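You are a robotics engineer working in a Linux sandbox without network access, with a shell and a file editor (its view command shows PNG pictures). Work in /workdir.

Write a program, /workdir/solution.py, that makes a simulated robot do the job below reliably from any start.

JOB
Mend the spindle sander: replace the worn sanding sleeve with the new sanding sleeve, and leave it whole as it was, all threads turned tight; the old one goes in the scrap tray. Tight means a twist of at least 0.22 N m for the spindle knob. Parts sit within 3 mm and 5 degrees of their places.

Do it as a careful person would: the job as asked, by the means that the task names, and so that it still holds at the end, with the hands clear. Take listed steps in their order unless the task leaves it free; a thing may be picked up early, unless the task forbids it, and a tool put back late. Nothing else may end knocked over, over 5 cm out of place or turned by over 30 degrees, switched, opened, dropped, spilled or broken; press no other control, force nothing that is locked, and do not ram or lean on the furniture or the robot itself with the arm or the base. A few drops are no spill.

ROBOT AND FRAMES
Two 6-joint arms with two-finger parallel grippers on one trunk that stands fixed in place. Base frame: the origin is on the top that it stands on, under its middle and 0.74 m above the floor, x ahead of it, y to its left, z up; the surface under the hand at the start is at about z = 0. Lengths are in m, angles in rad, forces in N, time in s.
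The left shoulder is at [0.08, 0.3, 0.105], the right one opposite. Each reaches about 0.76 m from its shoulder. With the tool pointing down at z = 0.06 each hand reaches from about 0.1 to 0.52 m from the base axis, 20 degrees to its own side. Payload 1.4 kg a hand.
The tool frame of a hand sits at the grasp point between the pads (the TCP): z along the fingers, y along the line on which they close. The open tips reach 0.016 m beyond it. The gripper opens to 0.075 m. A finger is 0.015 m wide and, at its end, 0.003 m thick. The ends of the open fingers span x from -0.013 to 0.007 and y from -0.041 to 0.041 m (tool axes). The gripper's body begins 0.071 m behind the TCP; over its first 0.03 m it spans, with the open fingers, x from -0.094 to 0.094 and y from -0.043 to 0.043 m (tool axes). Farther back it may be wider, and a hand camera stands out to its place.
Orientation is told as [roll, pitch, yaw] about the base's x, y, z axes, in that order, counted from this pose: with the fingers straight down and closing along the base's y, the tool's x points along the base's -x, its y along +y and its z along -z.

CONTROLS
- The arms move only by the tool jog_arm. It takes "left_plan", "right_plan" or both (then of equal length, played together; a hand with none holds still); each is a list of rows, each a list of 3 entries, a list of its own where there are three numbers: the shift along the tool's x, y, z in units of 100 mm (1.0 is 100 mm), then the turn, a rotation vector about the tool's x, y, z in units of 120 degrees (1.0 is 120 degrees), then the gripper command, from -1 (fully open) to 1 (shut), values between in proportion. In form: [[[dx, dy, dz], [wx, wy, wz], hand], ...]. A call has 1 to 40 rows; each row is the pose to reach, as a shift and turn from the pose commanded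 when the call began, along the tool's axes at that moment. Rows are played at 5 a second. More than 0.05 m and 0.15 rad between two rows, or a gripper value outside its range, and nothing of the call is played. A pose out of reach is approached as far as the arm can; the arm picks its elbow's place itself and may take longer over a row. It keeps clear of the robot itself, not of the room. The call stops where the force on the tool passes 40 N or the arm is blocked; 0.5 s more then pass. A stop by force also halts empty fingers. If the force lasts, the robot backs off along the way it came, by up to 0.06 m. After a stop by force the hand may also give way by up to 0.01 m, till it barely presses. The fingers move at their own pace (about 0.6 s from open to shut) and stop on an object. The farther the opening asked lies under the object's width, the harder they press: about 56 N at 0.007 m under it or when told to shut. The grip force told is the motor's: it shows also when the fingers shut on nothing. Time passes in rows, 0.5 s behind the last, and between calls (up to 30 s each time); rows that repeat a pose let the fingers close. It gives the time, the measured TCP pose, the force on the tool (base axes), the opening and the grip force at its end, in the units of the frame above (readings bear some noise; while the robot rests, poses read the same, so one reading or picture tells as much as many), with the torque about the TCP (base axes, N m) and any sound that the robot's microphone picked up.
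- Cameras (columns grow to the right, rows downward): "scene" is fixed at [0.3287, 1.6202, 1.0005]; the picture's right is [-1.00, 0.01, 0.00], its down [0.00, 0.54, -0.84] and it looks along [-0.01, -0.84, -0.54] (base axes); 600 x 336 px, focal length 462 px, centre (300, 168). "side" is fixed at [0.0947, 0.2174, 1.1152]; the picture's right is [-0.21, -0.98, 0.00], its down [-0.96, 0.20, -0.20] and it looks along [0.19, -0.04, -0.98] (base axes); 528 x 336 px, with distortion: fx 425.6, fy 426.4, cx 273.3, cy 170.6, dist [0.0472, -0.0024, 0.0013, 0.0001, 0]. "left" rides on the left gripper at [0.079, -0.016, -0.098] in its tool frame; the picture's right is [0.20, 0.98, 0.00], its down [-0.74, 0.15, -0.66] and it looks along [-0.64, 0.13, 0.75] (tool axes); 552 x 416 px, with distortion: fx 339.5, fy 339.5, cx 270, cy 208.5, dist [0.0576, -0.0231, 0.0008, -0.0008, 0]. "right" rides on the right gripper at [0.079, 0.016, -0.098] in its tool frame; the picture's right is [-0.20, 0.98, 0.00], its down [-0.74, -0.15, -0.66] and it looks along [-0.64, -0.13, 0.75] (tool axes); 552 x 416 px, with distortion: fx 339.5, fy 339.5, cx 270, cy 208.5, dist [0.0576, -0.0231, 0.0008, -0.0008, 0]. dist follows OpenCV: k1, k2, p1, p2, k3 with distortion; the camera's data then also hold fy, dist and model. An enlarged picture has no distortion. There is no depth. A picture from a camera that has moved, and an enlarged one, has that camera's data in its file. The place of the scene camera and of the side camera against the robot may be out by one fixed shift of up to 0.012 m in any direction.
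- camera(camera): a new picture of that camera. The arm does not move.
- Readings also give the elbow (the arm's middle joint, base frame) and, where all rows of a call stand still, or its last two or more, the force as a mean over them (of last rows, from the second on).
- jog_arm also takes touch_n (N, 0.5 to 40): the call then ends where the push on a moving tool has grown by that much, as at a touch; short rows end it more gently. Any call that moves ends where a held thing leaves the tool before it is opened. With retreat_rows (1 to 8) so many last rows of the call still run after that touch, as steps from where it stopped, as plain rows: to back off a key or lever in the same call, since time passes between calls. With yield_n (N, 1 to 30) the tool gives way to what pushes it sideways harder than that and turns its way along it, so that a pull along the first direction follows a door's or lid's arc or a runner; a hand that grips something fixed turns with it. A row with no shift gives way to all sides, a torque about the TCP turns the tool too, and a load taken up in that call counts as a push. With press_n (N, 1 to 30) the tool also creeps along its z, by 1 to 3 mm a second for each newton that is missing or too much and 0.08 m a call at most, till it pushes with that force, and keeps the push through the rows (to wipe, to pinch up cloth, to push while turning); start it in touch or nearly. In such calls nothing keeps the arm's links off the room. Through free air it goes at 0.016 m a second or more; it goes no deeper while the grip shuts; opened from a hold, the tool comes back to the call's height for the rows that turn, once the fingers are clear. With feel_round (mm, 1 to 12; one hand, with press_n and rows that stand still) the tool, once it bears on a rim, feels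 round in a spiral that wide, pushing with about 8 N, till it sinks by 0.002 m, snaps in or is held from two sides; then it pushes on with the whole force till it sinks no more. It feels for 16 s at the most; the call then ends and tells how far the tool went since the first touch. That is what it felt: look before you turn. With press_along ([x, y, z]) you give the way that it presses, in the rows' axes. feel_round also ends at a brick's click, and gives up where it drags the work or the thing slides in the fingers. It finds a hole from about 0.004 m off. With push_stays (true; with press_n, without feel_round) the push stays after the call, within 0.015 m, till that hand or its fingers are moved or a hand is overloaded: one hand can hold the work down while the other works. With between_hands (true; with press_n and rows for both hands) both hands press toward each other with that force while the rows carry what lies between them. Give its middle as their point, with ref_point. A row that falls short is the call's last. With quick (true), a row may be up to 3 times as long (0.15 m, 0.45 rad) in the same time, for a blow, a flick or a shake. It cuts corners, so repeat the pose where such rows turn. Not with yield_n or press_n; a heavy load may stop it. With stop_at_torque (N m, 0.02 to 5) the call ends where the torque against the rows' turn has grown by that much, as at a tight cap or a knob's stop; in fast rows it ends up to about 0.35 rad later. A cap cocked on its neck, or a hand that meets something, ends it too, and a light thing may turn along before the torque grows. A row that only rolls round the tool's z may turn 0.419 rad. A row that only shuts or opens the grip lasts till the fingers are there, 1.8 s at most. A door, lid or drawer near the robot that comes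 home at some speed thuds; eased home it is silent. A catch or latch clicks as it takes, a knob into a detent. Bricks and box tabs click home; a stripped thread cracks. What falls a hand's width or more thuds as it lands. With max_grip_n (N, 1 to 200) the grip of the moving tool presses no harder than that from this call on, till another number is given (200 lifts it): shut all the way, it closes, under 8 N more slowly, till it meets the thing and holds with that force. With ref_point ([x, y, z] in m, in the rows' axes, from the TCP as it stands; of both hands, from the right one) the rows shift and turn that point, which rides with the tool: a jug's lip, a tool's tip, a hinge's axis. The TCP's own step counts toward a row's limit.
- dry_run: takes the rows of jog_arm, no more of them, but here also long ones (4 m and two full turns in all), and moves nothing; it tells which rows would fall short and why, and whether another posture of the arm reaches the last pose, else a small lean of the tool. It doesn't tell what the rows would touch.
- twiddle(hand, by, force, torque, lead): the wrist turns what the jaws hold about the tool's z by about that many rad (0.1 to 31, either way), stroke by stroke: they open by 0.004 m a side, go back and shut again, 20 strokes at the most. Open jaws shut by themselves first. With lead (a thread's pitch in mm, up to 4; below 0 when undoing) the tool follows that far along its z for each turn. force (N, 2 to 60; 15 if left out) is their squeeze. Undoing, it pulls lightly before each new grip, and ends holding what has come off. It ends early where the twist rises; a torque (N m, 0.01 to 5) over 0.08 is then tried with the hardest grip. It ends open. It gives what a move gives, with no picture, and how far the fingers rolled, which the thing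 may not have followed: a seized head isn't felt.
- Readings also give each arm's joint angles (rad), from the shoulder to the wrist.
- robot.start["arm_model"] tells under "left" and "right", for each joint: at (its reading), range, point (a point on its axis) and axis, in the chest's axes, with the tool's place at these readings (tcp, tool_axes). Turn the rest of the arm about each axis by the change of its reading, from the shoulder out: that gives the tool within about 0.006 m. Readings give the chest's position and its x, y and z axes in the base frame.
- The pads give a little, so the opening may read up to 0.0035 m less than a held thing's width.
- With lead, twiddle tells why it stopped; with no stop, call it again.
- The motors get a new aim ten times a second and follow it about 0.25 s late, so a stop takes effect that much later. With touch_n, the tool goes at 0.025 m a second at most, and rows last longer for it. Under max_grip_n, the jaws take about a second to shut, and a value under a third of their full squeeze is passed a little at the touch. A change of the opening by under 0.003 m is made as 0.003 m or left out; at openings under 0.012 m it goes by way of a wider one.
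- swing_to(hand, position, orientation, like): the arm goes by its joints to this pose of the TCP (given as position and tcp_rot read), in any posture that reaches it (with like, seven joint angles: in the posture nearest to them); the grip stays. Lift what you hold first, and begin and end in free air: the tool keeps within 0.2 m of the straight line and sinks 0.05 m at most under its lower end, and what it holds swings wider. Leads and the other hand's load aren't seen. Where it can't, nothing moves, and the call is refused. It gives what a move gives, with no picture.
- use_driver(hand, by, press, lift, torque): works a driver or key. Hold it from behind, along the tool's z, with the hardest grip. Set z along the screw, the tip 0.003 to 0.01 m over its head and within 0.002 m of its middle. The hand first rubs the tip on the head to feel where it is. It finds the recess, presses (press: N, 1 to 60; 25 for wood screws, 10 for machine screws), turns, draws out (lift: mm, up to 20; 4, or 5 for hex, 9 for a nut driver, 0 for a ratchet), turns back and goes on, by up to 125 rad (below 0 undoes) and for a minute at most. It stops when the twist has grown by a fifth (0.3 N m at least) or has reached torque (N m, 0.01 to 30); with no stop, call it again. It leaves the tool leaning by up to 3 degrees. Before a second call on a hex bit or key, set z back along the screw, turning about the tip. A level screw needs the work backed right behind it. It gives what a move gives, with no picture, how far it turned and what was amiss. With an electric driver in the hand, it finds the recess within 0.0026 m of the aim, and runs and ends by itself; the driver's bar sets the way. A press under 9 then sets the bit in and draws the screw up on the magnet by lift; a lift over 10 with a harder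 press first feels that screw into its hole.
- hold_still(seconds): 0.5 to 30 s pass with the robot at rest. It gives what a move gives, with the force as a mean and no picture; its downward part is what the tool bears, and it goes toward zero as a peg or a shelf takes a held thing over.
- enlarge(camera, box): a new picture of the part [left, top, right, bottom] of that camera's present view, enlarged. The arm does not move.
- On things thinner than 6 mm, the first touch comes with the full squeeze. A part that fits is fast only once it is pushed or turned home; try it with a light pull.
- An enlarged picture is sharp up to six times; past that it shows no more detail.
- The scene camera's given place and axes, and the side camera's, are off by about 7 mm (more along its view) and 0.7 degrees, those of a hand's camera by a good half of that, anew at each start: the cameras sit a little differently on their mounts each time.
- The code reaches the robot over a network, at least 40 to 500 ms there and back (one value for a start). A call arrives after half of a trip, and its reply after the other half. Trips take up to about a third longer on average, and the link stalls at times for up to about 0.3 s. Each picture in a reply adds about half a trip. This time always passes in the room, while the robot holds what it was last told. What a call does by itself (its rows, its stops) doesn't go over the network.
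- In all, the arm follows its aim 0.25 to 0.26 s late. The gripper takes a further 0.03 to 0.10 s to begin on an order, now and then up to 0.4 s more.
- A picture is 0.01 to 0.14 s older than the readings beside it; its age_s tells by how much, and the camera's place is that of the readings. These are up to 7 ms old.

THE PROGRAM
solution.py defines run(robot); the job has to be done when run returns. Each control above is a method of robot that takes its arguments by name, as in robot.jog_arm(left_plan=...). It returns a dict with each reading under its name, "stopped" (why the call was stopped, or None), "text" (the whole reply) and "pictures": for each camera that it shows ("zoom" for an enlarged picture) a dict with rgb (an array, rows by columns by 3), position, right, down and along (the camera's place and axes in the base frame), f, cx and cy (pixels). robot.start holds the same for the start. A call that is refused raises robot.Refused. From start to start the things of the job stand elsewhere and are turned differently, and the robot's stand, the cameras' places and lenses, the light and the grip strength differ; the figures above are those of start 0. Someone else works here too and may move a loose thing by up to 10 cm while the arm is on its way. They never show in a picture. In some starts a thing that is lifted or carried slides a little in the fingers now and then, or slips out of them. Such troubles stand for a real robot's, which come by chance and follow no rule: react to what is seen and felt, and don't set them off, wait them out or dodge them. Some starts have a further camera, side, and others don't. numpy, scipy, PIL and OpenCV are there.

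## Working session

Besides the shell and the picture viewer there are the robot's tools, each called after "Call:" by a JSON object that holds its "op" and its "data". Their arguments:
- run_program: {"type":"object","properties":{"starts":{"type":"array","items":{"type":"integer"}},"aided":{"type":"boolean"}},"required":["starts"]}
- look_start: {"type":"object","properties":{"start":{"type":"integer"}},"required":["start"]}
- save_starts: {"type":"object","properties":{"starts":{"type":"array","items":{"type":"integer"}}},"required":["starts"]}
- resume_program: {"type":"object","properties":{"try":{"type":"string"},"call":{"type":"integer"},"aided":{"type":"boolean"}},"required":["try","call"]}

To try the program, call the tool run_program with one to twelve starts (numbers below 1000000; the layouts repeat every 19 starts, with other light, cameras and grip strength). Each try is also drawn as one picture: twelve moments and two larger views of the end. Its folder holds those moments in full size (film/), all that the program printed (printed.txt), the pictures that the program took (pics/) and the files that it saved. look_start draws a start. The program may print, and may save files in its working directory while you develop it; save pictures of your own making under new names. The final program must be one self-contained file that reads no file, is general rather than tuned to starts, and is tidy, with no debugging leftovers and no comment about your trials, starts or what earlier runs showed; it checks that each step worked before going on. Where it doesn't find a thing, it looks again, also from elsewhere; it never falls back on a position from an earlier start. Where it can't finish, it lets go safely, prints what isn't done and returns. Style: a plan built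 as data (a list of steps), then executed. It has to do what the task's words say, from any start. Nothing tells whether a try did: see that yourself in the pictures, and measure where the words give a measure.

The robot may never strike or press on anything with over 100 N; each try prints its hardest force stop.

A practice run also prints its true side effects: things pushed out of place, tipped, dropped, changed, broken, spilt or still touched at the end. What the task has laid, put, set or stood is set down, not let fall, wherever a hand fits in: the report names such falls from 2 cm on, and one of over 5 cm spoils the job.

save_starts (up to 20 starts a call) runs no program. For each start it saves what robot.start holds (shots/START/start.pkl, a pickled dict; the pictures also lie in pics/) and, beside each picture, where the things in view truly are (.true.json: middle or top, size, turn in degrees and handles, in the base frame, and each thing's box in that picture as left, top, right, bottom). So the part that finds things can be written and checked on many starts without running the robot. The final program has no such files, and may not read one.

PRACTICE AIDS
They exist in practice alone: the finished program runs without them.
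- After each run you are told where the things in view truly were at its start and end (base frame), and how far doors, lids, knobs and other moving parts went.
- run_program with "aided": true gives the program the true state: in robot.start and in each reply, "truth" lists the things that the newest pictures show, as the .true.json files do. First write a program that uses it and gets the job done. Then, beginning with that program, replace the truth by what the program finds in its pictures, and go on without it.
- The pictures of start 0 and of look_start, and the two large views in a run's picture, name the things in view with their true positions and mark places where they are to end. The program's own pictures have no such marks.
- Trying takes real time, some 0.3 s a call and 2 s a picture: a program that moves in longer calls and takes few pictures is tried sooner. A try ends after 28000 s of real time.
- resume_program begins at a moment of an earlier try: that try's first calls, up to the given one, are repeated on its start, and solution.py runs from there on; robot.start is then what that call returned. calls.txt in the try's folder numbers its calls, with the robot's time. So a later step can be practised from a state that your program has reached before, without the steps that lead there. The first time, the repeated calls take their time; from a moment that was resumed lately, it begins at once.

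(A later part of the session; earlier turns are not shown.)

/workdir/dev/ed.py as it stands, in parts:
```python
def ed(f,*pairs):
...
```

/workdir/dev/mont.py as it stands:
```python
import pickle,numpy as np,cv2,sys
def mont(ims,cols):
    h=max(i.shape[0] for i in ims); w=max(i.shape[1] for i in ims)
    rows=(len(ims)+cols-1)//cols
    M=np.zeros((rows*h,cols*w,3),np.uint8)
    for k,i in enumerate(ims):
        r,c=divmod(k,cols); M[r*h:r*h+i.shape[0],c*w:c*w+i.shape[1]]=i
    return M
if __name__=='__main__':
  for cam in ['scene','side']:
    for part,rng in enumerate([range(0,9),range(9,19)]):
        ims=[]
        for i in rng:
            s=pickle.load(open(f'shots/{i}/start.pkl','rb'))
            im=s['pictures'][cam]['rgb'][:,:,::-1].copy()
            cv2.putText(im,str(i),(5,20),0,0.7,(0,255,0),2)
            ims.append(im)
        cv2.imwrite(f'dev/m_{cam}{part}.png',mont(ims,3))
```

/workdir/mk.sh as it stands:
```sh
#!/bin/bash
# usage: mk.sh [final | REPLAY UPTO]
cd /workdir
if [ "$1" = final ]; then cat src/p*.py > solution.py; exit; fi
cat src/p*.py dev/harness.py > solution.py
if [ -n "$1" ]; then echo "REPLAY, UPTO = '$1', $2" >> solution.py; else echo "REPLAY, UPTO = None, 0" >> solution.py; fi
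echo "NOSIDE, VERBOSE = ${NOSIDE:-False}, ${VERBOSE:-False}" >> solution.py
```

```bash
cd /workdir; cat src/p4_arm.py
```

```text
# ------------------------------------------------------------------------------ arms

OPEN = 0.075
TIPS_CLEAR, LOAD_CLEAR = 0.104, 0.086       # heights for travelling over the spindle
CONTACT = 0.0045                            # a hand that stays this far above its aim bears on something

# The outline of an open finger, and the corners of the hand camera, in the tool frame.
FINGER = np.array([[-94, 64, -57], [-48.23, 39.6, -34.19], [-16.41, 37.47, 0.91], [-3.84, 37.45, 14.83],
                   [6.32, 37.47, 14.87], [7.12, 40.04, 15.31], [7.16, 44.91, -12.22], [7.16, 63.65, -56.97]]) / 1000
CAMERA = np.array(list(product((0.07, 0.1), (-0.03, 0.03), (-0.088, -0.11))))


class Trouble(Exception):
    """Something went otherwise than planned."""


def fingers(opening):
    finger = FINGER + (opening - OPEN) / 2 * Y
    return finger, finger * [1, -1, 1]


def finger_edges(eye):
    return joined([line_edges(a, b, side * unit(np.cross(b - a, a - eye)), count, -LIGHT)
                   for side, corners in zip((1, -1), fingers(OPEN))
                   for a, b, count in zip(corners[1:], corners[2:], (10, 10, 5, 2, 12, 10))])


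def hand_points(opening):
    return np.concatenate([CAMERA] + [np.linspace(finger[:-1], finger[1:], 4).reshape(-1, 3)
                                      for finger in fingers(opening)])


class Arm:
    """One arm, commanded in true poses: what the readings miss is learnt from the hand camera."""
    JOINTS = [0, 1, 3, 4, 5, 6]
    # The errors are six joint offsets, a shift of the foot and the sag of four joints.
    USUAL = np.r_[np.zeros(9), 0.035, 0, 0.07, 0.04]
    SPREAD = np.r_[0.05, np.full(5, 0.035), 0.02, 0.02, 0.01, 0.04, 0.03, 0.06, 0.04]

    def __init__(self, robot, name):
        self.robot, self.name = robot, name
        model, chest = robot.start["arm_model"][name], np.array(robot.start["chest position"])
        self.zero, self.limits, points, axes = (np.array(model[key])[self.JOINTS]
                                                for key in ("at", "range", "point", "axis"))
        self.points, self.axes = points + chest, unit(axes)
        self.tool = Pose(model["tcp"] + chest, squared_up(np.transpose(model["tool_axes"])))
        self.errors, self.trim, self.sightings = np.zeros(13), np.zeros(6), []
        self.grip, self.load, self.hold = -1.0, None, Pose()
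        self.note(robot.start)
        self.aim = self.joints
        view = View(robot.start["pictures"][name])
        seen = view.snap(finger_edges, self.read(self.joints), [0.004] * 3 + [0.005] * 3,
                         (30, 20, 12, 6, 3), view.pose.p)
        self.mount = seen.pose.inverse() @ view.pose

    # Kinematics

    def chain(self, joints):
        """The tool's pose as the robot reckons it, with the joints' axes and a point on each."""
        link, axes, points = Pose(), [], []
        for axis, point, R in zip(self.axes, self.points, turn(self.axes * (joints - self.zero)[:, None])):
            axes.append(link.R @ axis)
            points.append(link.place(point))
            link = link @ Pose(point - R @ point, R)
        return link @ self.tool, np.array(axes), np.array(points)

    def read(self, joints):
        return self.chain(joints)[0]

    def modelled(self, joints, errors):
        tool, axes, points = self.chain(joints)
        errors = errors + self.USUAL
        levers = dot(axes, np.cross(Z, tool.place(-0.12 * Z) - points))
        return self.read(joints + errors[:6] + levers * np.r_[0, errors[9:], 0]) + errors[6:9]

    def true(self, joints):
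        return self.modelled(joints, self.errors).nudged(self.trim)

    def solve(self, pose, joints, forward=None, margin=0.04):
        """From a guess, the joint angles that come nearest to a pose, above all to its position."""
        low, high = self.limits.T + [[margin], [-margin]]
        joints, weights = np.clip(joints, low, high), np.repeat([1, 0.03], 3)
        for _ in range(15):
            tool, axes, points = self.chain(joints)
            J = np.c_[np.cross(axes, tool.p - points), axes] * weights
            miss = (forward or self.true)(joints).change_to(pose) * weights
            step = lsq_linear(J.T, miss, np.clip([low - joints, high - joints], -0.4, 0.4), "bvls").x
            joints = joints + step
            if norm(step) < 2e-4:
                break
        return joints

    def posture(self, pose):
        return self.solve(pose, np.array([bearing(pose.p - self.foot), 0.3, 1.6, 1.2, pi / 2, -self.roll(pose)]))

    def meets(self, joints, pose, lean=0.15):
        miss = self.true(joints).change_to(pose)
        return norm(miss[:3]) < 0.003 and norm(miss[3:]) < lean

    def reaches(self, *poses):
        """Whether it can go through these poses, the last one exactly, and keep clear of its own body."""
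        stops = [self.aim]
        for pose in poses:
            stops.append(self.posture(pose))
            if not self.meets(stops[-1], pose, 0.01 if pose is poses[-1] else 0.06):
                return False
        path = np.concatenate([np.linspace(a, b, 6)[1:] for a, b in zip(stops, stops[1:])])
        return "fall short" not in self.robot.dry_run(**self.rows(path))["text"]

    def roll(self, pose):
        """How far the hand is turned from facing away from the arm's foot."""
        return wrap(bearing(np.cross(pose.R[:, 1], Z)) - bearing(pose.p - self.foot))

    def facing(self, point, roll=0.0, tilt=0.0):
        return Pose(point, tool_axes(bearing(point - self.foot) + roll, tilt))

    @property
    def foot(self):
        return (self.points[0] + self.errors[6:9]) * FLAT

    @property
    def pose(self):
        return self.true(self.joints)

    @property
    def aimed(self):
        return self.true(self.aim)

    # Sensing

    def note(self, reply):
        angles, position, rotation, self.opening, self.torque = (
            reply[f"{self.name}_{key}"] for key in ("joint angles", "position", "tcp_rot", "gripper_width", "torque"))
        pose = Pose(position, Rotation.from_euler("xyz", rotation).as_matrix() @ DOWN)
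        self.joints = self.solve(pose, np.array(angles)[self.JOINTS], self.read, -0.1)

    def view(self):
        view = View(self.robot.camera(camera=self.name)["pictures"][self.name]).seen_from(self.pose @ self.mount)
        for finger in fingers(self.opening):
            view.blank(self.pose.place(finger))
        return view

    def learn(self, pose):
        """Takes in where the tool has been seen to be."""
        def misses(errors):
            return np.concatenate([self.modelled(joints, errors).change_to(seen) / np.repeat([0.002, 0.008], 3)
                                   for joints, seen in self.sightings])

        if all(norm(self.joints - joints) > 0.15 for joints, _ in self.sightings):
            self.sightings.append((self.joints, pose))
            self.errors = robust_fit(misses, self.errors, self.SPREAD, 1, 30 if len(self.sightings) < 4 else 3)
        self.trim = self.modelled(self.joints, self.errors).change_to(pose)

    # Moving

    def rows(self, path):
        steps = (self.read(self.aim).inverse() @ self.read(joints) for joints in path)
        return {f"{self.name}_plan": [[list(step.p * 10), list(turn_of(step.R) / (2 * pi / 3)), self.grip]
                                      for step in steps]}

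    def play(self, path, **options):
        """Goes through these joint angles; tells whether a limit among the options ended that."""
        for first in range(0, len(path), 40):
            part = path[first:first + 40]
            reply = self.robot.jog_arm(**self.rows(part), **options)
            self.note(reply)
            stop = reply["stopped"]
            self.aim = self.joints if stop else part[-1]
            if self.load and (self.opening < self.load.width / 3 or "left the tool" in str(stop)):
                self.load.pose = (self.pose @ self.hold).at_height(0)
                name, self.load, self.hold = self.load.name, None, Pose()
                raise Trouble(f"the {name} slipped out of the fingers")
            if stop and "stop_at_torque" not in options:
                raise Trouble(stop)
            if stop:
                return True
        return False

    def follow(self, poses, **options):
        path = [self.aim]
        for pose in poses:
            path.append(self.solve(pose, path[-1]))
            if not self.meets(path[-1], pose):
                raise Trouble(f"the {self.name} arm does not reach")
        return self.play(path[1:], **options)

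    def move(self, pose, step=0.02):
        """In a straight line."""
        start = self.aimed
        change = start.change_to(pose)
        count = int(max(norm(change[:3]) / step, norm(change[3:]) / 0.13)) + 1
        self.follow([start.nudged(change * (i + 1) / count) for i in range(count)])

    def spin(self, angle, centre, rise=0.0, **options):
        """About the upright through a centre."""
        start, count = self.aimed, int(abs(angle) / 0.13) + 1
        return self.follow([start.turned(share * angle * Z, centre) + share * rise * Z
                            for share in np.arange(1, count + 1) / count], **options)

    def lifted(self, pose, hold=None):
        """The pose, raised till the hand, or the part held so, passes over everything."""
        if hold:
            return pose + max(LOAD_CLEAR - (pose @ hold).p[2], 0) * Z
        return pose + max(TIPS_CLEAR - pose.place(hand_points(OPEN))[:, 2].min(), 0) * Z

    def aloft(self, pose):
        return self.lifted(pose, self.load and self.hold)

    def rise(self):
        top = self.aloft(self.aimed)
        if top.p[2] > self.aimed.p[2] + 0.004:
            self.move(top, 0.012)

    def travel(self, pose):
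        """Rises and goes by the joints to hover over a pose."""
        self.rise()
        start, end = self.aim, self.posture(self.aloft(pose))
        poses = [self.true(joints) for joints in np.linspace(start, end, 11)]
        changes = np.array([a.change_to(b) for a, b in zip(poses, poses[1:])])
        count = int(10 * max(norm(changes[:, :3], axis=1).max() / 0.025, norm(changes[:, 3:], axis=1).max() / 0.12))
        path = np.linspace(start, end, count + 2)[1:]
        self.play([self.solve(self.aloft(self.true(joints)), joints) for joints in path])

    def miss(self, pose):
        """How far the held part's foot, or else the TCP, is from where it would be in that pose."""
        return (pose @ self.hold).p - (self.pose @ self.hold).p

    def settle(self, pose, tolerance=0.0006):
        """Goes to a pose nearby and makes up for the joints' softness and friction."""
        self.move(pose)
        for _ in range(5):
            if norm(self.miss(pose)) < tolerance:
                break
            self.move(self.aimed + 0.8 * self.miss(pose))

    def lower(self, pose, step=0.008):
        """Goes down to a pose or till something bears the hand; gives the height still left."""
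        slack = (self.pose.p - self.aimed.p)[2].clip(-0.001, 0.001)
        for _ in range(40):
            miss = self.miss(pose)
            if miss[2] > -0.0008 or (self.pose.p - self.aimed.p)[2] - slack > CONTACT:
                break
            self.move(self.aimed + np.maximum(miss, [-1, -1, -step]) * [0.6, 0.6, 1], 0.004)
        return -self.miss(pose)[2]

    def ease(self, press=0.001):
        """Bears only lightly on what is under it."""
        self.move(self.aimed.at_height(self.pose.p[2] - press))

    def open(self, opening=OPEN):
        self.load, self.hold, self.grip = None, Pose(), 1 - 2 * min(opening, OPEN) / OPEN
        if abs(self.opening - opening) > 0.003:
            self.play([self.aim] * 3)

    def close_on(self, part):
        self.grip = 1.0
        self.play([self.aim] * 3, max_grip_n=part.force)
        if abs(self.opening - part.width) > 0.004:
            self.open(self.opening + 0.02)
            raise Trouble(f"the fingers missed the {part.name}")
        self.load, self.hold = part, self.pose.inverse() @ part.pose
```

```bash
cd /workdir; cat src/p5_job.py src/p6_plan.py
```

```text
# ------------------------------------------------------------------------------ the job

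LOOK_HEIGHT = 0.145
TIGHT = 0.42                # N m as read, which includes the wrist's own friction
NEUTRAL = ((-0.13, 0.13), (-0.13, 0.13))
SPOTS = np.array(list(product((-0.033, 0.033), (-0.1, 0.1), [PLATE_TOP])))      # for parts, on the plate
TRIES = np.r_[np.zeros((2, 3)), ring(0.0012, 4), ring(0.0022, 6)]               # to find a hole


class Job:
    def __init__(self, robot):
        self.robot = robot
        self.arms = [Arm(robot, name) for name in ("left", "right")]
        self.sander = Sander("sander", RED, ((0.3, 3), (-0.6, 0.2)))
        self.tray = Tray("scrap tray", YELLOW, ((-0.05, 0.45), (-3, -0.5)))
        self.new = Sleeve("new sleeve", RED, ((0.4, 3), (-0.6, 0.1)))
        self.worn = Sleeve("worn sleeve", -LIGHT, ((-0.05, 0.35), (-0.3, 0.08)))
        self.washer = Washer("washer", GREY, NEUTRAL)
        self.knob = Knob("knob", -LIGHT, NEUTRAL)
        self.parts = [self.new, self.worn, self.washer, self.knob]

    # What is where

    @property
    def spindle(self):
        return self.sander.pose.p

    @property
    def worker(self):
        return self.nearest_arm(self.spindle)

    def nearest_arm(self, place):
        return min(self.arms, key=lambda arm: apart(arm.foot, place))

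    def on_spindle(self, place):
        return self.sander.pose is not None and apart(place, self.spindle) < 0.01

    def within(self, thing, half, places):
        if thing.pose is None:
            return np.zeros(len(places), bool)
        return np.all(abs(thing.pose.inverse().place(places)[:, :2]) < half, axis=1)

    def level(self, places):
        """The height of what would bear a part at these places."""
        return np.select([self.within(self.sander, PLATE_HALF, places), self.within(self.tray, TRAY_HALF, places)],
                         [PLATE_TOP, TRAY_FLOOR])

    def heights(self, places, around):
        """How high things stand at these places, apart from those at the point gripped."""
        rim = (self.within(self.tray, np.add(TRAY_HALF, 0.005), places)
               & ~self.within(self.tray, np.add(TRAY_HALF, -0.009), places))
        heights = np.where(rim, TRAY_RIM, self.level(places))
        posts = [(self.spindle, 0.02, ROD_TOP)]
        posts += [(part.pose.p, part.radius, part.pose.p[2] + part.height) for part in self.parts if part.pose]
        for middle, radius, top in posts:
            if apart(middle, around) > 0.01:
                heights = np.maximum(heights, (top + 0.006) * (apart(places, middle) < radius + 0.006))
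        return heights

    def free_spots(self, part, arm):
        """Spots on the plate that no other part is on, the handiest for that arm first."""
        others = [other.pose.p for other in self.parts if other is not part and other.pose]
        spots = [spot for spot in self.sander.pose.place(SPOTS) if all(apart(spot, at) > 0.055 for at in others)]
        return sorted(spots, key=lambda spot: apart(spot, arm.foot))

    # Looking

    def look(self, arm):
        """A picture from the hand; where it shows the plate, that corrects the arm's pose."""
        view = arm.view()
        if arm.sightings:
            close = len(arm.sightings) > 2
            spread = [0.002] * 3 + [0.007] * 3 if close else [0.008] * 3 + [0.03] * 3
            fit = view.snap(plate_edges, self.sander.pose, spread, (13, 9, 6, 4, 3)[close:], arm.pose.p)
            if fit.count >= 80:
                arm.learn(self.sander.pose @ fit.pose.inverse() @ arm.pose)
        return view.seen_from(arm.pose @ arm.mount)

    def search(self, thing, view, middle, half):
        if thing not in self.parts:
            return thing.search(view, middle, half, lambda places: 0)
        return thing.search(view, middle, half, lambda places: np.where(
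            apart(places, self.spindle) < 0.03, np.nan, self.level(places)))

    def fit_on_spindle(self, part, view):
        return best_fit(part.fit(view, rest + self.spindle + z * Z, [0.001, 0.001, 0.003, 0.005, 0.005, 0.15])
                        for rest in part.rests()[::2] for z in {part.seat, min(part.seat, Knob.tight)})

    def sees(self, thing, view, place, half=0.16):
        """Whether the thing shows near a place. If so, its pose is noted."""
        fits = []
        if thing in self.parts and apart(place, self.spindle) < half:
            fits.append(self.fit_on_spindle(thing, view))
        if half > 0.01 or not fits:
            fits.append(self.search(thing, view, place, half))
        fit = best_fit(fits)
        if fit.share >= thing.enough:
            thing.pose = fit.pose
        return fit.share >= thing.enough

    def viewpoints(self, arm, place):
        """Poses from which the hand camera sees the surroundings of a place, the handiest first."""
        for roll, back in product((0, 0.9, -0.9, 1.7, -1.7), (0.07, 0.14, 0.22, 0.3)):
            yaw = bearing(place - arm.foot) + roll
            pose = Pose(place - back * heading(yaw), tool_axes(yaw, 0.1)).at_height(LOOK_HEIGHT)
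            if 0.15 < apart(pose.p, arm.foot) < 0.33 and pose.p[0] > 0.1 and arm.reaches(pose):
                yield pose

    def hints(self, thing):
        """Where to look: where it was, where the fixed cameras see it, and then all over."""
        if thing.pose:
            yield thing.pose.p
        self.park()
        views = [View(self.robot.camera(camera=name)["pictures"][name])
                 for name in self.robot.start["pictures"] if name not in ("left", "right")]
        fits = [self.search(thing, view, 0.3 * X, 0.7) for view in views]
        yield from (fit.pose.p for fit in sorted(fits, key=lambda fit: -fit.share) if fit.share > 0.2)
        for arm in self.arms:
            inward = -np.sign(arm.foot[1])
            for angle, distance in ((0.9, 0.3), (1, 0.14), (0.3, 0.36), (0, 0.16), (-0.4, 0.3), (-1, 0.2)):
                yield arm.foot + distance * heading(inward * angle)

    def locate(self, thing):
        """Finds a thing with a hand camera."""
        for place in self.hints(thing):
            arm = self.nearest_arm(place)
            for pose in islice(self.viewpoints(arm, place), 1):
                self.go(arm, pose)
                if self.sees(thing, self.look(arm), place):
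                    return
        raise Trouble(f"the {thing.name} is nowhere to be seen")

    def find_sander(self):
        self.sander.pose = None
        self.locate(self.sander)
        self.sander.pose = self.sander.pose.upright().at_height(0)
        for part, z in ((self.worn, Sleeve.seat), (self.washer, Washer.seat), (self.knob, Knob.tight)):
            part.pose = self.sander.pose.at_height(z)

    def calibrate(self):
        """Lets each hand look at the plate from several sides."""
        for arm in sorted(self.arms, key=lambda arm: -apart(arm.foot, self.spindle)):
            away = unit(self.spindle - arm.foot)
            distance = min(apart(self.spindle, arm.foot) - 0.02, 0.32)
            for back, roll, tilt in ((0.04, 0, 0), (0, -0.6, 0), (0.05, 0, 0.3), (0, 0.6, 0)):
                self.go(arm, arm.facing(arm.foot + (distance - back) * away + LOOK_HEIGHT * Z, roll, tilt))
                if arm.sightings:
                    self.look(arm)
                    continue
                fit = self.search(self.sander, arm.view(), self.spindle, 0.12)
                if fit.count >= 80 and norm(fit.pose.change_to(self.sander.pose)[3:]) < 0.4:
                    arm.learn(self.sander.pose @ fit.pose.inverse() @ arm.pose)
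            if len(arm.sightings) < 3:
                raise Trouble(f"the {arm.name} hand does not see the plate well enough")

    # Handling

    def park(self, but=None):
        for arm in self.arms:
            pose = arm.facing(arm.foot + 0.18 * heading(0.4 * np.sign(arm.foot[1])) + 0.155 * Z)
            if arm is not but and norm(arm.pose.p - pose.p) > 0.03:
                arm.travel(pose)

    def go(self, arm, pose):
        self.park(but=arm)
        arm.travel(pose)

    def workable(self, arm, part, poses, grip):
        """The first of the part's poses at which the arm can grip it so, with room, and lift it."""
        for pose in poses:
            tool = pose @ grip
            hand = tool.place(hand_points(part.width + 0.02))
            if np.any(hand[:, 2] < self.heights(hand, pose.p) - 0.005):
                continue
            hover = max(arm.lifted(tool), arm.lifted(tool, grip.inverse()), key=lambda hover: hover.p[2])
            if arm.reaches(hover, tool):
                return pose
        return None

    def turned_for(self, arm, part, pose, yaws, grip, roll=0.0):
        """The handiest of the ways to turn a part's frame about its axis that can be worked."""
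        poses = [pose @ Pose(R=turn(yaw * Z)) for yaw in yaws]
        poses = [pose for pose in poses if abs(arm.roll(pose @ grip)) < 2.3]
        return self.workable(arm, part, sorted(poses, key=lambda pose: abs(arm.roll(pose @ grip) - roll)), grip)

    def target(self, arm, part, places, grip):
        """The pose to give a part at the first of these places that the arm can bring it to."""
        for place in places:
            roll = pi / 2 * (part is self.knob and self.on_spindle(place))
            pose = self.turned_for(arm, part, Pose(place), Part.grip_yaws, grip, roll)
            if pose:
                return pose
        return None

    def plan(self, part, arms, places):
        """An arm, its pose to grip the part, and the part's pose at one of the places."""
        for (height, tilt), arm in product(part.holds, arms):
            grip = part.grip(height, tilt)
            start = self.turned_for(arm, part, part.pose, part.grip_yaws, grip)
            end = start and self.target(arm, part, places, grip)
            if end:
                return arm, start, grip, end
        return None

    def pick(self, arm, part, start, grip):
        """Takes the part, whose pose is about start, if it is still there."""
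        self.go(arm, start @ grip)
        arm.open(part.width + 0.028)
        for near in (0.02, 0.006):
            if not self.sees(part, self.look(arm), start.p, near):
                raise Trouble(f"the {part.name} is not where it was")
            start = Pose(part.pose.p, start.R)
            if near > 0.01:
                arm.move((start @ grip).at_height(arm.pose.p[2]))
                arm.move((start @ grip).at_height(start.p[2] + part.height + 0.026))
                if arm.lower(start @ grip) > 0.006:
                    raise Trouble(f"the fingers did not get down to the {part.name}")
        arm.move(arm.aimed + arm.miss(start @ grip) * FLAT)
        part.pose = start
        arm.close_on(part)
        self.lift(arm)

    def lift(self, arm):
        arm.move(arm.aimed + 0.014 * Z, 0.004)
        if (arm.aimed.p - arm.pose.p)[2] > 0.008:
            raise Trouble(f"the {arm.load.name} is stuck")
        arm.rise()

    def measure_hold(self, arm):
        """Looks at how the part lies in the fingers."""
        part, view = arm.load, self.look(arm).seen_from(arm.mount)
        spread = [0.004, 0.001, 0.004, 0.02, 0.08, 0.02]
        fit = part.fit(view, arm.hold, spread)
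        if fit.share < 0.7:
            fit = best_fit([fit] + [part.fit(view, arm.hold + [x, 0, z], spread)
                                    for x, z in product((-0.006, 0, 0.006), (-0.006, 0, 0.006, 0.012))])
        if fit.share < part.enough:
            raise Trouble(f"the {part.name} lies askew in the fingers")
        arm.hold = fit.pose

    def set_down(self, arm, end):
        part = arm.load
        tool = end @ arm.hold.inverse()
        arm.move(tool.at_height(arm.pose.p[2]))
        arm.move(tool + 0.03 * Z)
        if arm.lower(tool + -0.012 * Z) > 0.02:
            raise Trouble(f"something is in the way of the {part.name}")
        self.release(arm)

    def release(self, arm):
        part = arm.load
        part.pose = arm.pose @ arm.hold
        arm.ease()
        arm.open(part.width + 0.024)
        arm.rise()

    def insert(self, arm, end):
        """Lowers the held part onto the spindle, and tries again a little aside where it jams."""
        part = arm.load
        for aside in TRIES:
            above = end.at_height(part.mouth + 0.004) + aside
            arm.settle(above @ arm.hold.inverse(), 0.0015)
            self.measure_hold(arm)
            tool = above @ arm.hold.inverse()
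            arm.settle(tool)
            left = arm.lower(tool + -min(0.016, above.p[2] - part.seat) * Z, 0.003)
            if part is self.knob and left < 0.0045 and self.engage(arm):
                return
            if part is not self.knob and left < 0.003 and arm.lower(end @ arm.hold.inverse() + -0.005 * Z) < 0.008:
                return
            arm.move(arm.aimed.at_height(tool.p[2] + 0.002))
        raise Trouble(f"the {part.name} does not go onto the spindle")

    def bring(self, part, places, arms):
        """Takes a part to one of the places by one of the arms; the other may pass it on first."""
        for _ in range(4):
            holders = [arm for arm in self.arms if arm.load]
            if holders:
                arm = holders[0]
                end = self.target(arm, part, places(), arm.hold.inverse())
                if end is None:
                    raise Trouble(f"the {arm.name} arm cannot put the {part.name} down")
                direct = True
            else:
                plan = direct = self.plan(part, arms, places())
                plan = plan or self.plan(part, self.arms, self.free_spots(part, self.nearest_arm(places()[0])))
                if plan is None:
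                    raise Trouble(f"no arm reaches the {part.name}")
                arm, start, grip, end = plan
                self.pick(arm, part, start, grip)
            self.put(arm, end)
            if direct:
                return
        raise Trouble(f"the {part.name} cannot be brought to its place")

    def put(self, arm, end):
        part = arm.load
        self.go(arm, end @ arm.hold.inverse())
        if self.on_spindle(end.p):
            self.insert(arm, end)
            self.release(arm)
        else:
            self.measure_hold(arm)
            self.set_down(arm, end)
        if not self.sees(part, self.look(arm), end.p, 0.01):
            raise Trouble(f"the {part.name} is not where it was put")

    def lay_aside(self, part):
        self.bring(part, lambda: self.free_spots(part, self.worker), self.arms)

    def scrap(self, part):
        self.bring(part, lambda: [self.tray.pose.p * FLAT + TRAY_FLOOR * Z], self.arms)

    def mount(self, part):
        self.bring(part, lambda: [self.spindle + part.seat * Z], [self.worker])

    # The thread

    def grip_knob(self, roll):
        """Closes on the knob on the spindle, between the lobes that bring the wrist nearest that roll."""
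        arm, knob = self.worker, self.knob
        grip = knob.grip(*knob.holds[0])
        arm.open(0.06)
        if not self.on_spindle(arm.pose.p):
            self.go(arm, arm.facing(self.spindle, roll))
        arm.spin(roll - arm.roll(arm.aimed), self.spindle)
        fit = self.fit_on_spindle(knob, self.look(arm))
        if fit.share < knob.enough:
            raise Trouble("the knob is not seen on the spindle")
        poses = [Pose(self.spindle, fit.pose.upright().R @ turn(yaw * Z)).at_height(fit.pose.p[2])
                 for yaw in knob.grip_yaws]
        knob.pose = min((pose for pose in poses if abs(arm.roll(pose @ grip)) < 2),
                        key=lambda pose: abs(arm.roll(pose @ grip) - roll))
        tool = knob.pose @ grip
        arm.move(tool.at_height(arm.aimed.p[2]))
        if arm.lower(tool) > 0.003:
            raise Trouble("the fingers did not get down to the knob")
        arm.settle(tool, 0.0012)
        arm.close_on(knob)
        return arm

    def stroke(self, arm, roll, **options):
        angle = roll - arm.roll(arm.aimed)
        return arm.spin(angle, self.spindle, PITCH * angle / (2 * pi), **options)

    def comes_off(self, arm):
        """Pulls lightly on the knob."""
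        height, aimed = arm.pose.p[2], arm.aimed
        arm.move(aimed.at_height(height + 0.01), 0.004)
        if arm.pose.p[2] > height + 0.0055:
            return True
        arm.move(aimed.at_height(height))
        return False

    def unscrew(self):
        for _ in range(24):
            arm = self.grip_knob(-pi / 2)
            self.stroke(arm, pi / 2)
            if self.comes_off(arm):
                return self.lift(arm)
        raise Trouble("the knob does not come off")

    def engage(self, arm):
        """Gives the knob its first half turn; tells whether the thread took."""
        arm.ease(0.0025)
        self.stroke(arm, -pi / 2)
        if not self.comes_off(arm):
            return True
        self.stroke(arm, pi / 2)
        return False

    def tighten(self):
        for _ in range(24):
            arm = self.grip_knob(pi / 2)
            if not self.stroke(arm, -pi / 2, stop_at_torque=0.15):
                continue
            while abs(arm.torque[2]) < TIGHT and arm.roll(arm.aimed) > -1.9:
                self.stroke(arm, arm.roll(arm.aimed) - 0.1)
            if abs(arm.torque[2]) >= TIGHT:
                self.release(arm)
                if abs(self.knob.pose.p[2] - Knob.tight) > 0.002:
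                    raise Trouble("the knob jams before it is down")
                return
        raise Trouble("the knob does not get tight")

    def recover(self):
        """Leaves both hands empty, open and up, with whatever they held set down."""
        for arm in self.arms:
            arm.rise()
            arm.open()


# ------------------------------------------------------------------------------ the plan

def steps(job):
    return [
        ("find the sander", job.find_sander),
        ("calibrate the hands on its plate", job.calibrate),
        ("find the scrap tray", job.locate, job.tray),
        ("find the new sleeve", job.locate, job.new),
        ("unscrew the knob", job.unscrew),
        ("lay the knob aside", job.lay_aside, job.knob),
        ("lay the washer aside", job.lay_aside, job.washer),
        ("put the worn sleeve in the scrap tray", job.scrap, job.worn),
        ("put the new sleeve on the drum", job.mount, job.new),
        ("put the washer back", job.mount, job.washer),
        ("put the knob back", job.mount, job.knob),
        ("tighten the knob", job.tighten),
        ("take the hands away", job.park),
    ]


def run(robot):
    job = Job(robot)
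    for name, action, *things in steps(job):
        print(name)
        action(*things)
```

```bash
cd /workdir; cat dev/harness.py dev/S.py dev/ed.py dev/ov.py
```

```text
# ---- dev harness
import pickle, time as _time, traceback, sys as _sys
np.set_printoptions(precision=4, suppress=True, linewidth=220)
class Logged:
    def __init__(s, robot, replay=None, upto=0, live=True):
        s.r = robot; s.live = live
        s.Refused = robot.Refused if robot else RuntimeError
        s.old = pickle.load(open(f'/workdir/runs/{replay}/log.pkl', 'rb')) if replay else None
        s.upto = upto
        s.start = s.old[0][2] if s.old else robot.start
        if NOSIDE: s.start = dict(s.start, pictures={k: v for k, v in s.start['pictures'].items() if k != 'side'})
        s.log = [('start', {}, s.start)]; s.truth = {}; s.keep(s.start); s.fits = []
    def keep(s, r):
        s.fresh = {t['name']: t for t in r.get('truth', []) if 'centre' in t}
        s.truth.update(s.fresh)
    def __getattr__(s, n):
        def f(**k):
            i = len(s.log)
            if s.old and i <= s.upto:
                on, ok, r = s.old[i]
                assert on == n, (i, on, n)
            else:
                if not s.live: raise SystemExit
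                r = getattr(s.r, n)(**k)
            s.log.append((n, k, r))
            if n == 'camera': s.keep(r)
            if r.get('stopped'): print('      STOP', i, r['stopped'])
            for l in r['text'].split('\n'):
                if 'sound' in l or 'heard' in l: print('      SOUND', i, l)
            return r
        return f
NAMES = {'new sleeve': 'new sanding sleeve', 'worn sleeve': 'worn sanding sleeve', 'washer': 'spindle washer', 'knob': 'spindle knob', 'scrap tray': 'scrap tray'}
def instrument(bot):
    def N(): return len(bot.log) - 1
    J = {}
    def after(cls, name, show):
        f = getattr(cls, name)
        def g(*a, **k):
            r = f(*a, **k); show(r, *a); return r
        setattr(cls, name, g)
    def before(cls, name, show):
        f = getattr(cls, name)
        def g(*a, **k):
            show(*a); return f(*a, **k)
        setattr(cls, name, g)
    def mm(v): return np.round(np.asarray(v) * 1e3, 1)
    def site():
        t = [t for t in bot.start.get('truth', []) if t['name'] in ('spindle knob', 'spindle washer', 'worn sanding sleeve')]
        if not t or J['job'].sander.pose is None: return None
        T = Pose(np.array(t[0]['centre']) * FLAT, turn(np.radians(t[0]['yaw'] + 90) * Z))
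        return J['job'].sander.pose @ T.inverse()
    def err(thing, pose):
        t = bot.fresh.get(NAMES.get(thing.name)); W = site()
        if not t or not W or pose is None: return ''
        c = pose.place(getattr(thing, 'height', 0.04) / 2 * Z)
        return f"err {mm(c - W.place(np.array(t['centre'])))} truetilt {t['tilt']} z {t['foot_top_z']}"
    def showfit(tag, thing, f, pose=None):
        pose = pose or f.pose
        if pose is not None: print(f'   [{N()}] {tag} {thing.name} share {f.share:.2f} n {f.count} at {mm(pose.p)} tilt {np.degrees(np.arccos(min(1, abs(pose.R[2, 2])))):.1f} {err(thing, pose)}')
        else: print(f'   [{N()}] {tag} {thing.name} nothing')
    after(Job, '__init__', lambda r, j, *a: J.update(job=j))
    def rec(r, thing, view, *a):
        bot.fits.append((N(), thing.name, view.pose.p, view.pose.R, r.pose.p, r.pose.R, r.share, r.count))
    after(Thing, 'fit', rec)
    after(Job, 'search', lambda f, j, th, *a: showfit('search', th, f))
    after(Job, 'fit_on_spindle', lambda f, j, th, *a: showfit('spindle', th, f))
    def hold(r, j, arm):
        b = max([f for f in bot.fits if f[0] == N()], key=lambda f: f[6])
        showfit(f'hold {mm(arm.hold.p)}', arm.load, Fit(arm.pose @ arm.hold, b[7], b[6]))
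    after(Job, 'measure_hold', hold)
    def learn(arm, pose):
        c = arm.pose.change_to(pose); print(f'   [{N()}] sight {arm.name} n {J.get("n")} {mm(c[:3])} {np.degrees(c[3:]).round(2)}')
    before(Arm, 'learn', learn)
    after(View, 'snap', lambda f, v, model, *a: J.update(n=f.count))
    after(Arm, 'lower', lambda r, a, *k: print(f'   [{N()}] lower left {r*1e3:.1f} lag {mm(a.pose.p - a.aimed.p)} miss {mm(a.miss(k[0]))}'))
    after(Arm, 'close_on', lambda r, a, p: print(f'   [{N()}] closed {a.name} on {p.name} {a.opening}'))
    after(Arm, 'settle', lambda r, a, p, *k: VERBOSE and print(f'   [{N()}] settled {mm(a.miss(p))}'))
    after(Job, 'stroke', lambda r, j, a, *k: print(f'   [{N()}] stroke roll {a.roll(a.pose):.2f} torque {a.torque[2]} z {a.pose.p[2]:.4f} w {a.opening}'))
    after(Job, 'comes_off', lambda r, j, a: print(f'   [{N()}] comes off {r}'))
    def plan(r, j, part, *a):
        if r: arm, start, grip, end = r[:4]; print(f'   [{N()}] plan {part.name} {arm.name} grip {mm(grip.p)} tilt {np.degrees(np.arccos(-grip.R[2,2])):.0f} from {mm(start.p)} roll {arm.roll(start @ grip):.2f} to {mm(end.p)} roll {arm.roll(end @ grip):.2f}')
        else: print(f'   [{N()}] plan {part.name}: none')
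    after(Job, 'plan', plan)
_run = run
def run(robot):
    bot = Logged(robot, REPLAY, UPTO, robot is not None); instrument(bot); t0 = _time.process_time()
    try: _run(bot)
    except Exception: traceback.print_exc(file=_sys.stdout)
    finally:
        print('calls', len(bot.log), 'pictures', sum(e[0] == 'camera' for e in bot.log), 'cpu', round(_time.process_time() - t0))
        if robot is not None: pickle.dump(bot.log, open('log.pkl', 'wb')); pickle.dump(bot.fits, open('fits.pkl', 'wb'))
    return bot
import glob,os,sys,pickle,json,types
src=''.join(open(f).read() for f in sorted(glob.glob('/workdir/src/p*.py')))
exec(compile(src,'/workdir/dev/_all.py','exec'))
open('/workdir/dev/_all.py','w').write(src)
np.set_printoptions(precision=4,suppress=True,linewidth=200)
def start(n): return pickle.load(open(f'/workdir/shots/{n}/start.pkl','rb'))
def truths(n):
    T={}
    for f in glob.glob(f'/workdir/shots/{n}/pics/*.true.json'):
        for t in json.load(open(f))['things']:
            if 'centre' in t: T[t['name']]=t
    return T
def true_pose(t):
    return Pose(np.array(t['centre'])*FLAT+t['foot_top_z'][0]*Z,turn(np.radians(t['yaw'])*Z))
def draw(view,pose,edges,im=None,col=(0,255,0),sc=1):
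    if im is None: im=cv2.resize(np.nan_to_num(view.image).astype(np.uint8)[:,:,::-1].copy(),None,fx=sc,fy=sc,interpolation=cv2.INTER_CUBIC)
    for u in (view.pixels(pose.place(edges.points))+0.5)*sc-0.5:
        cv2.circle(im,(int(round(u[0]*16)),int(round(u[1]*16))),12,col,-1,cv2.LINE_AA,4)
    return im
def ed(f,*pairs):
    p='/workdir/src/'+f if not f.startswith('/') else f
    import glob
    p=glob.glob(p+'*')[0]; s=open(p).read()
    for pr in pairs:
        if len(pr)==2:
            assert s.count(pr[0])==1,(s.count(pr[0]),pr[0]); s=s.replace(*pr)
        else:
            a=s.index(pr[0]); b=s.index(pr[1],a); s=s[:a]+pr[2]+s[b:]
    open(p,'w').write(s)
from S import *
from mont import mont
TH={'sander':Sander('s',RED,None),'scrap tray':Tray('t',YELLOW,None),'new sleeve':Sleeve('n',RED,None),'worn sleeve':Sleeve('w',-LIGHT,None),'washer':Washer('w',GREY,None),'knob':Knob('k',-LIGHT,None)}
def load(run):
    L=pickle.load(open(f'/workdir/runs/{run}/log.pkl','rb')); F=pickle.load(open(f'/workdir/runs/{run}/fits.pkl','rb'))
    best={}
    for f in F:
        k=(f[0],f[1],tuple(f[2].round(3)))
        if k not in best or f[6]>best[k][6]: best[k]=f
    out=[]
    for f in best.values():
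        n=f[0]
        if L[n][0]!='camera' or L[n][1]['camera'] not in('left','right'): continue
        pic=list(L[n][2]['pictures'].values())[0]
        out.append((n,f[1],View(pic).seen_from(Pose(f[2],f[3])),Pose(f[4],f[5]),f[6]))
    return out
def crop(v,P,th,size=400,half=None,gamma=0.7):
    e=th.edges(P.inverse().place(v.pose.p)); u=v.pixels(P.place(e.points)); c=(u.max(0)+u.min(0))/2; h=half or (u.max(0)-u.min(0)).max()*0.7
    sc=size/2/h; M=np.array([[sc,0,size/2-sc*c[0]],[0,sc,size/2-sc*c[1]]])
    im=cv2.warpAffine((255*(np.nan_to_num(v.image)/255)**gamma).astype(np.uint8)[:,:,::-1].copy(),M,(size,size),flags=cv2.INTER_CUBIC)
    at,nr,vis,fo=v.find_edges(P,e,3); good=fo&(abs(dot(at-u,nr))<3/3.5)
    for q,g in zip(u@M[:,:2].T+M[:,2],good): cv2.circle(im,(int(q[0]*16),int(q[1]*16)),18,(0,255,0) if g else (255,0,255),-1,cv2.LINE_AA,4)
    return im
if __name__=='__main__':
    ims=[]; size=int(sys.argv[3]) if len(sys.argv)>3 else 400
    for run in sys.argv[1].split(','):
      for n,name,v,P,share in load(run):
        if not eval(sys.argv[2]): continue
        im=crop(v,P,TH[name],size); cv2.putText(im,f'{n} {name} {share:.2f}',(3,14),0,0.5,(0,255,255),1); ims.append(im)
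    cv2.imwrite('/workdir/dev/v.png',mont(ims,min(len(ims),1800//size)))
```

```bash
cd /workdir/dev; python - <<'E'
from ed import ed
ed('p3',
("radius, bore, height = 0.022, 0.0196, 0.051","radius, bore, height = 0.022, 0.0193, 0.0506"),
("radius, bore, height = 0.0235, 0.0046, 0.004","radius, bore, height = 0.0234, 0.0044, 0.0042"),
("radius, hub, neck, height = 0.02, 0.009, 0.014, 0.028","radius, hub, neck, height = 0.02, 0.009, 0.0164, 0.0265"),
("0.01775 + 0.00225 * np.cos(4 * angle)","0.0165 + 0.0032 * np.cos(4 * angle)"),
)
E
cd ..; ./mk.sh
```

```text
(no output)
```

Call:
{"op": "run_program", "data": {"starts": [1], "aided": true}}

```text
start 1: the program ran to its end; ended at 343 s after 173 calls; force stops 0; side effects: none; picture: runs/020_start1/film.png
truly, at the start (base frame, m): new sanding sleeve middle [0.363, -0.229, 0.025], turned 152.0 degrees; spindle washer middle [0.27, -0.035, 0.061], turned -90.0 degrees; spindle knob middle [0.27, -0.035, 0.077], turned -90.0 degrees; worn sanding sleeve middle [0.27, -0.035, 0.033], turned -90.0 degrees; scrap tray top [0.354, 0.269, 0.004], turned -108.0 degrees; scrap tray middle [0.354, 0.269, 0.02], turned -108.0 degrees; wide sanding sleeve middle [0.36, -0.375, 0.025], turned -90.0 degrees; maple shelf bracket middle [0.698, 0.383, 0.01], turned -82.0 degrees; cherry shelf bracket middle [0.694, -0.465, 0.01], turned -104.0 degrees; spindle sander leaflet middle [0.669, -0.039, 0.133], turned -84.0 degrees
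truly, at the end (base frame, m): new sanding sleeve middle [0.363, -0.229, 0.025], turned 152.0 degrees; spindle washer middle [0.271, -0.035, 0.061], turned -96.0 degrees; spindle knob middle [0.246, 0.012, 0.03], turned 126.0 degrees; worn sanding sleeve middle [0.271, -0.035, 0.033], turned -90.0 degrees; scrap tray top [0.354, 0.269, 0.004], turned -108.0 degrees; scrap tray middle [0.354, 0.269, 0.02], turned -108.0 degrees; wide sanding sleeve middle [0.36, -0.375, 0.025], turned -90.0 degrees; spindle sander leaflet middle [0.669, -0.039, 0.133], turned -84.0 degrees
1
   [113] comes off False
   [116] sight right n 132 [-0.3 -0.2 -0.1] [-0.01  0.03  0.02]
   [116] spindle knob share 0.76 n 45 at [266.8 -35.6  67.1] tilt 0.0 err [-0.4  0.6 -0.7] truetilt 0 z [0.067, 0.095]
   [119] lower left 0.7 lag [-1.4 -0.9  0.6] miss [ 0.3 -0.  -0.7]
   [126] closed right on knob 0.031
   [127] stroke roll 1.56 torque -0.09 z 0.0917 w 0.031
   [129] comes off False
   [132] sight right n 132 [ 0.8 -0.7  0.4] [ 0.17 -0.03 -0.38]
   [132] spindle knob share 0.81 n 48 at [266.7 -35.6  67.9] tilt 0.1 err [-0.4  0.6 -0.9] truetilt 0 z [0.068, 0.096]
   [134] lower left -0.2 lag [-0.8 -0.7 -1. ] miss [0.6 0.6 0.2]
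   [136] closed right on knob 0.031
   [137] stroke roll 1.57 torque -0.08 z 0.0914 w 0.031
   [139] comes off False
   [142] sight right n 134 [-0.2  0.2 -0.2] [0.01 0.03 0.1 ]
   [142] spindle knob share 0.81 n 48 at [266.7 -35.6  68.5] tilt 0.0 err [-0.5  0.7 -0.2] truetilt 0 z [0.068, 0.096]
   [143] lower left -0.9 lag [-1.4 -0.4 -1.5] miss [1.4 0.4 0.9]
   [148] closed right on knob 0.031
   [149] stroke roll 1.56 torque -0.1 z 0.0921 w 0.031
   [151] comes off False
   [154] sight right n 133 [-0.4  0.6  0.1] [-0.11  0.05  0.28]
   [154] spindle knob share 0.83 n 49 at [266.8 -35.6  69.1] tilt 0.0 err [-0.4  0.6 -0.7] truetilt 0 z [0.069, 0.097]
   [155] lower left -0.3 lag [-1.6  0.1 -1.4] miss [ 1.6 -0.1  0.3]
   [158] closed right on knob 0.031
   [159] stroke roll 1.56 torque -0.01 z 0.0933 w 0.031
   [161] comes off False
   [164] sight right n 132 [-0.1  0.  -0.1] [-0.01 -0.04 -0.03]
   [164] spindle knob share 0.85 n 50 at [266.7 -35.6  69.7] tilt 0.1 err [-0.4  0.6 -1.1] truetilt 0 z [0.07, 0.098]
   [165] lower left 0.5 lag [-0.5  0.1 -1. ] miss [ 0.5 -0.1 -0.5]
   [167] closed right on knob 0.031
   [168] stroke roll 1.56 torque -0.04 z 0.0923 w 0.031
   [170] comes off False
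   [173] sight right n 129 [ 0.   0.2 -0.1] [-0.04  0.    0.03]
   [173] spindle knob share 0.42 n 25 at [266.9 -36.9  71.1] tilt 0.0 err [ 24.5 -47.2  54.4] truetilt 90 z [0.002, 0.059]
Traceback (most recent call last):
  File "solution.py", line 1250, in run
    try: _run(bot)
         ~~~~^^^^^
  File "solution.py", line 1161, in run
    action(*things)
    ~~~~~~^^^^^^^^^
  File "solution.py", line 1101, in unscrew
    arm = self.grip_knob(-pi / 2)
  File "solution.py", line 1073, in grip_knob
    raise Trouble("the knob is not seen on the spindle")
<run_path>.Trouble: the knob is not seen on the spindle
calls 174 pictures 30 cpu 11
```

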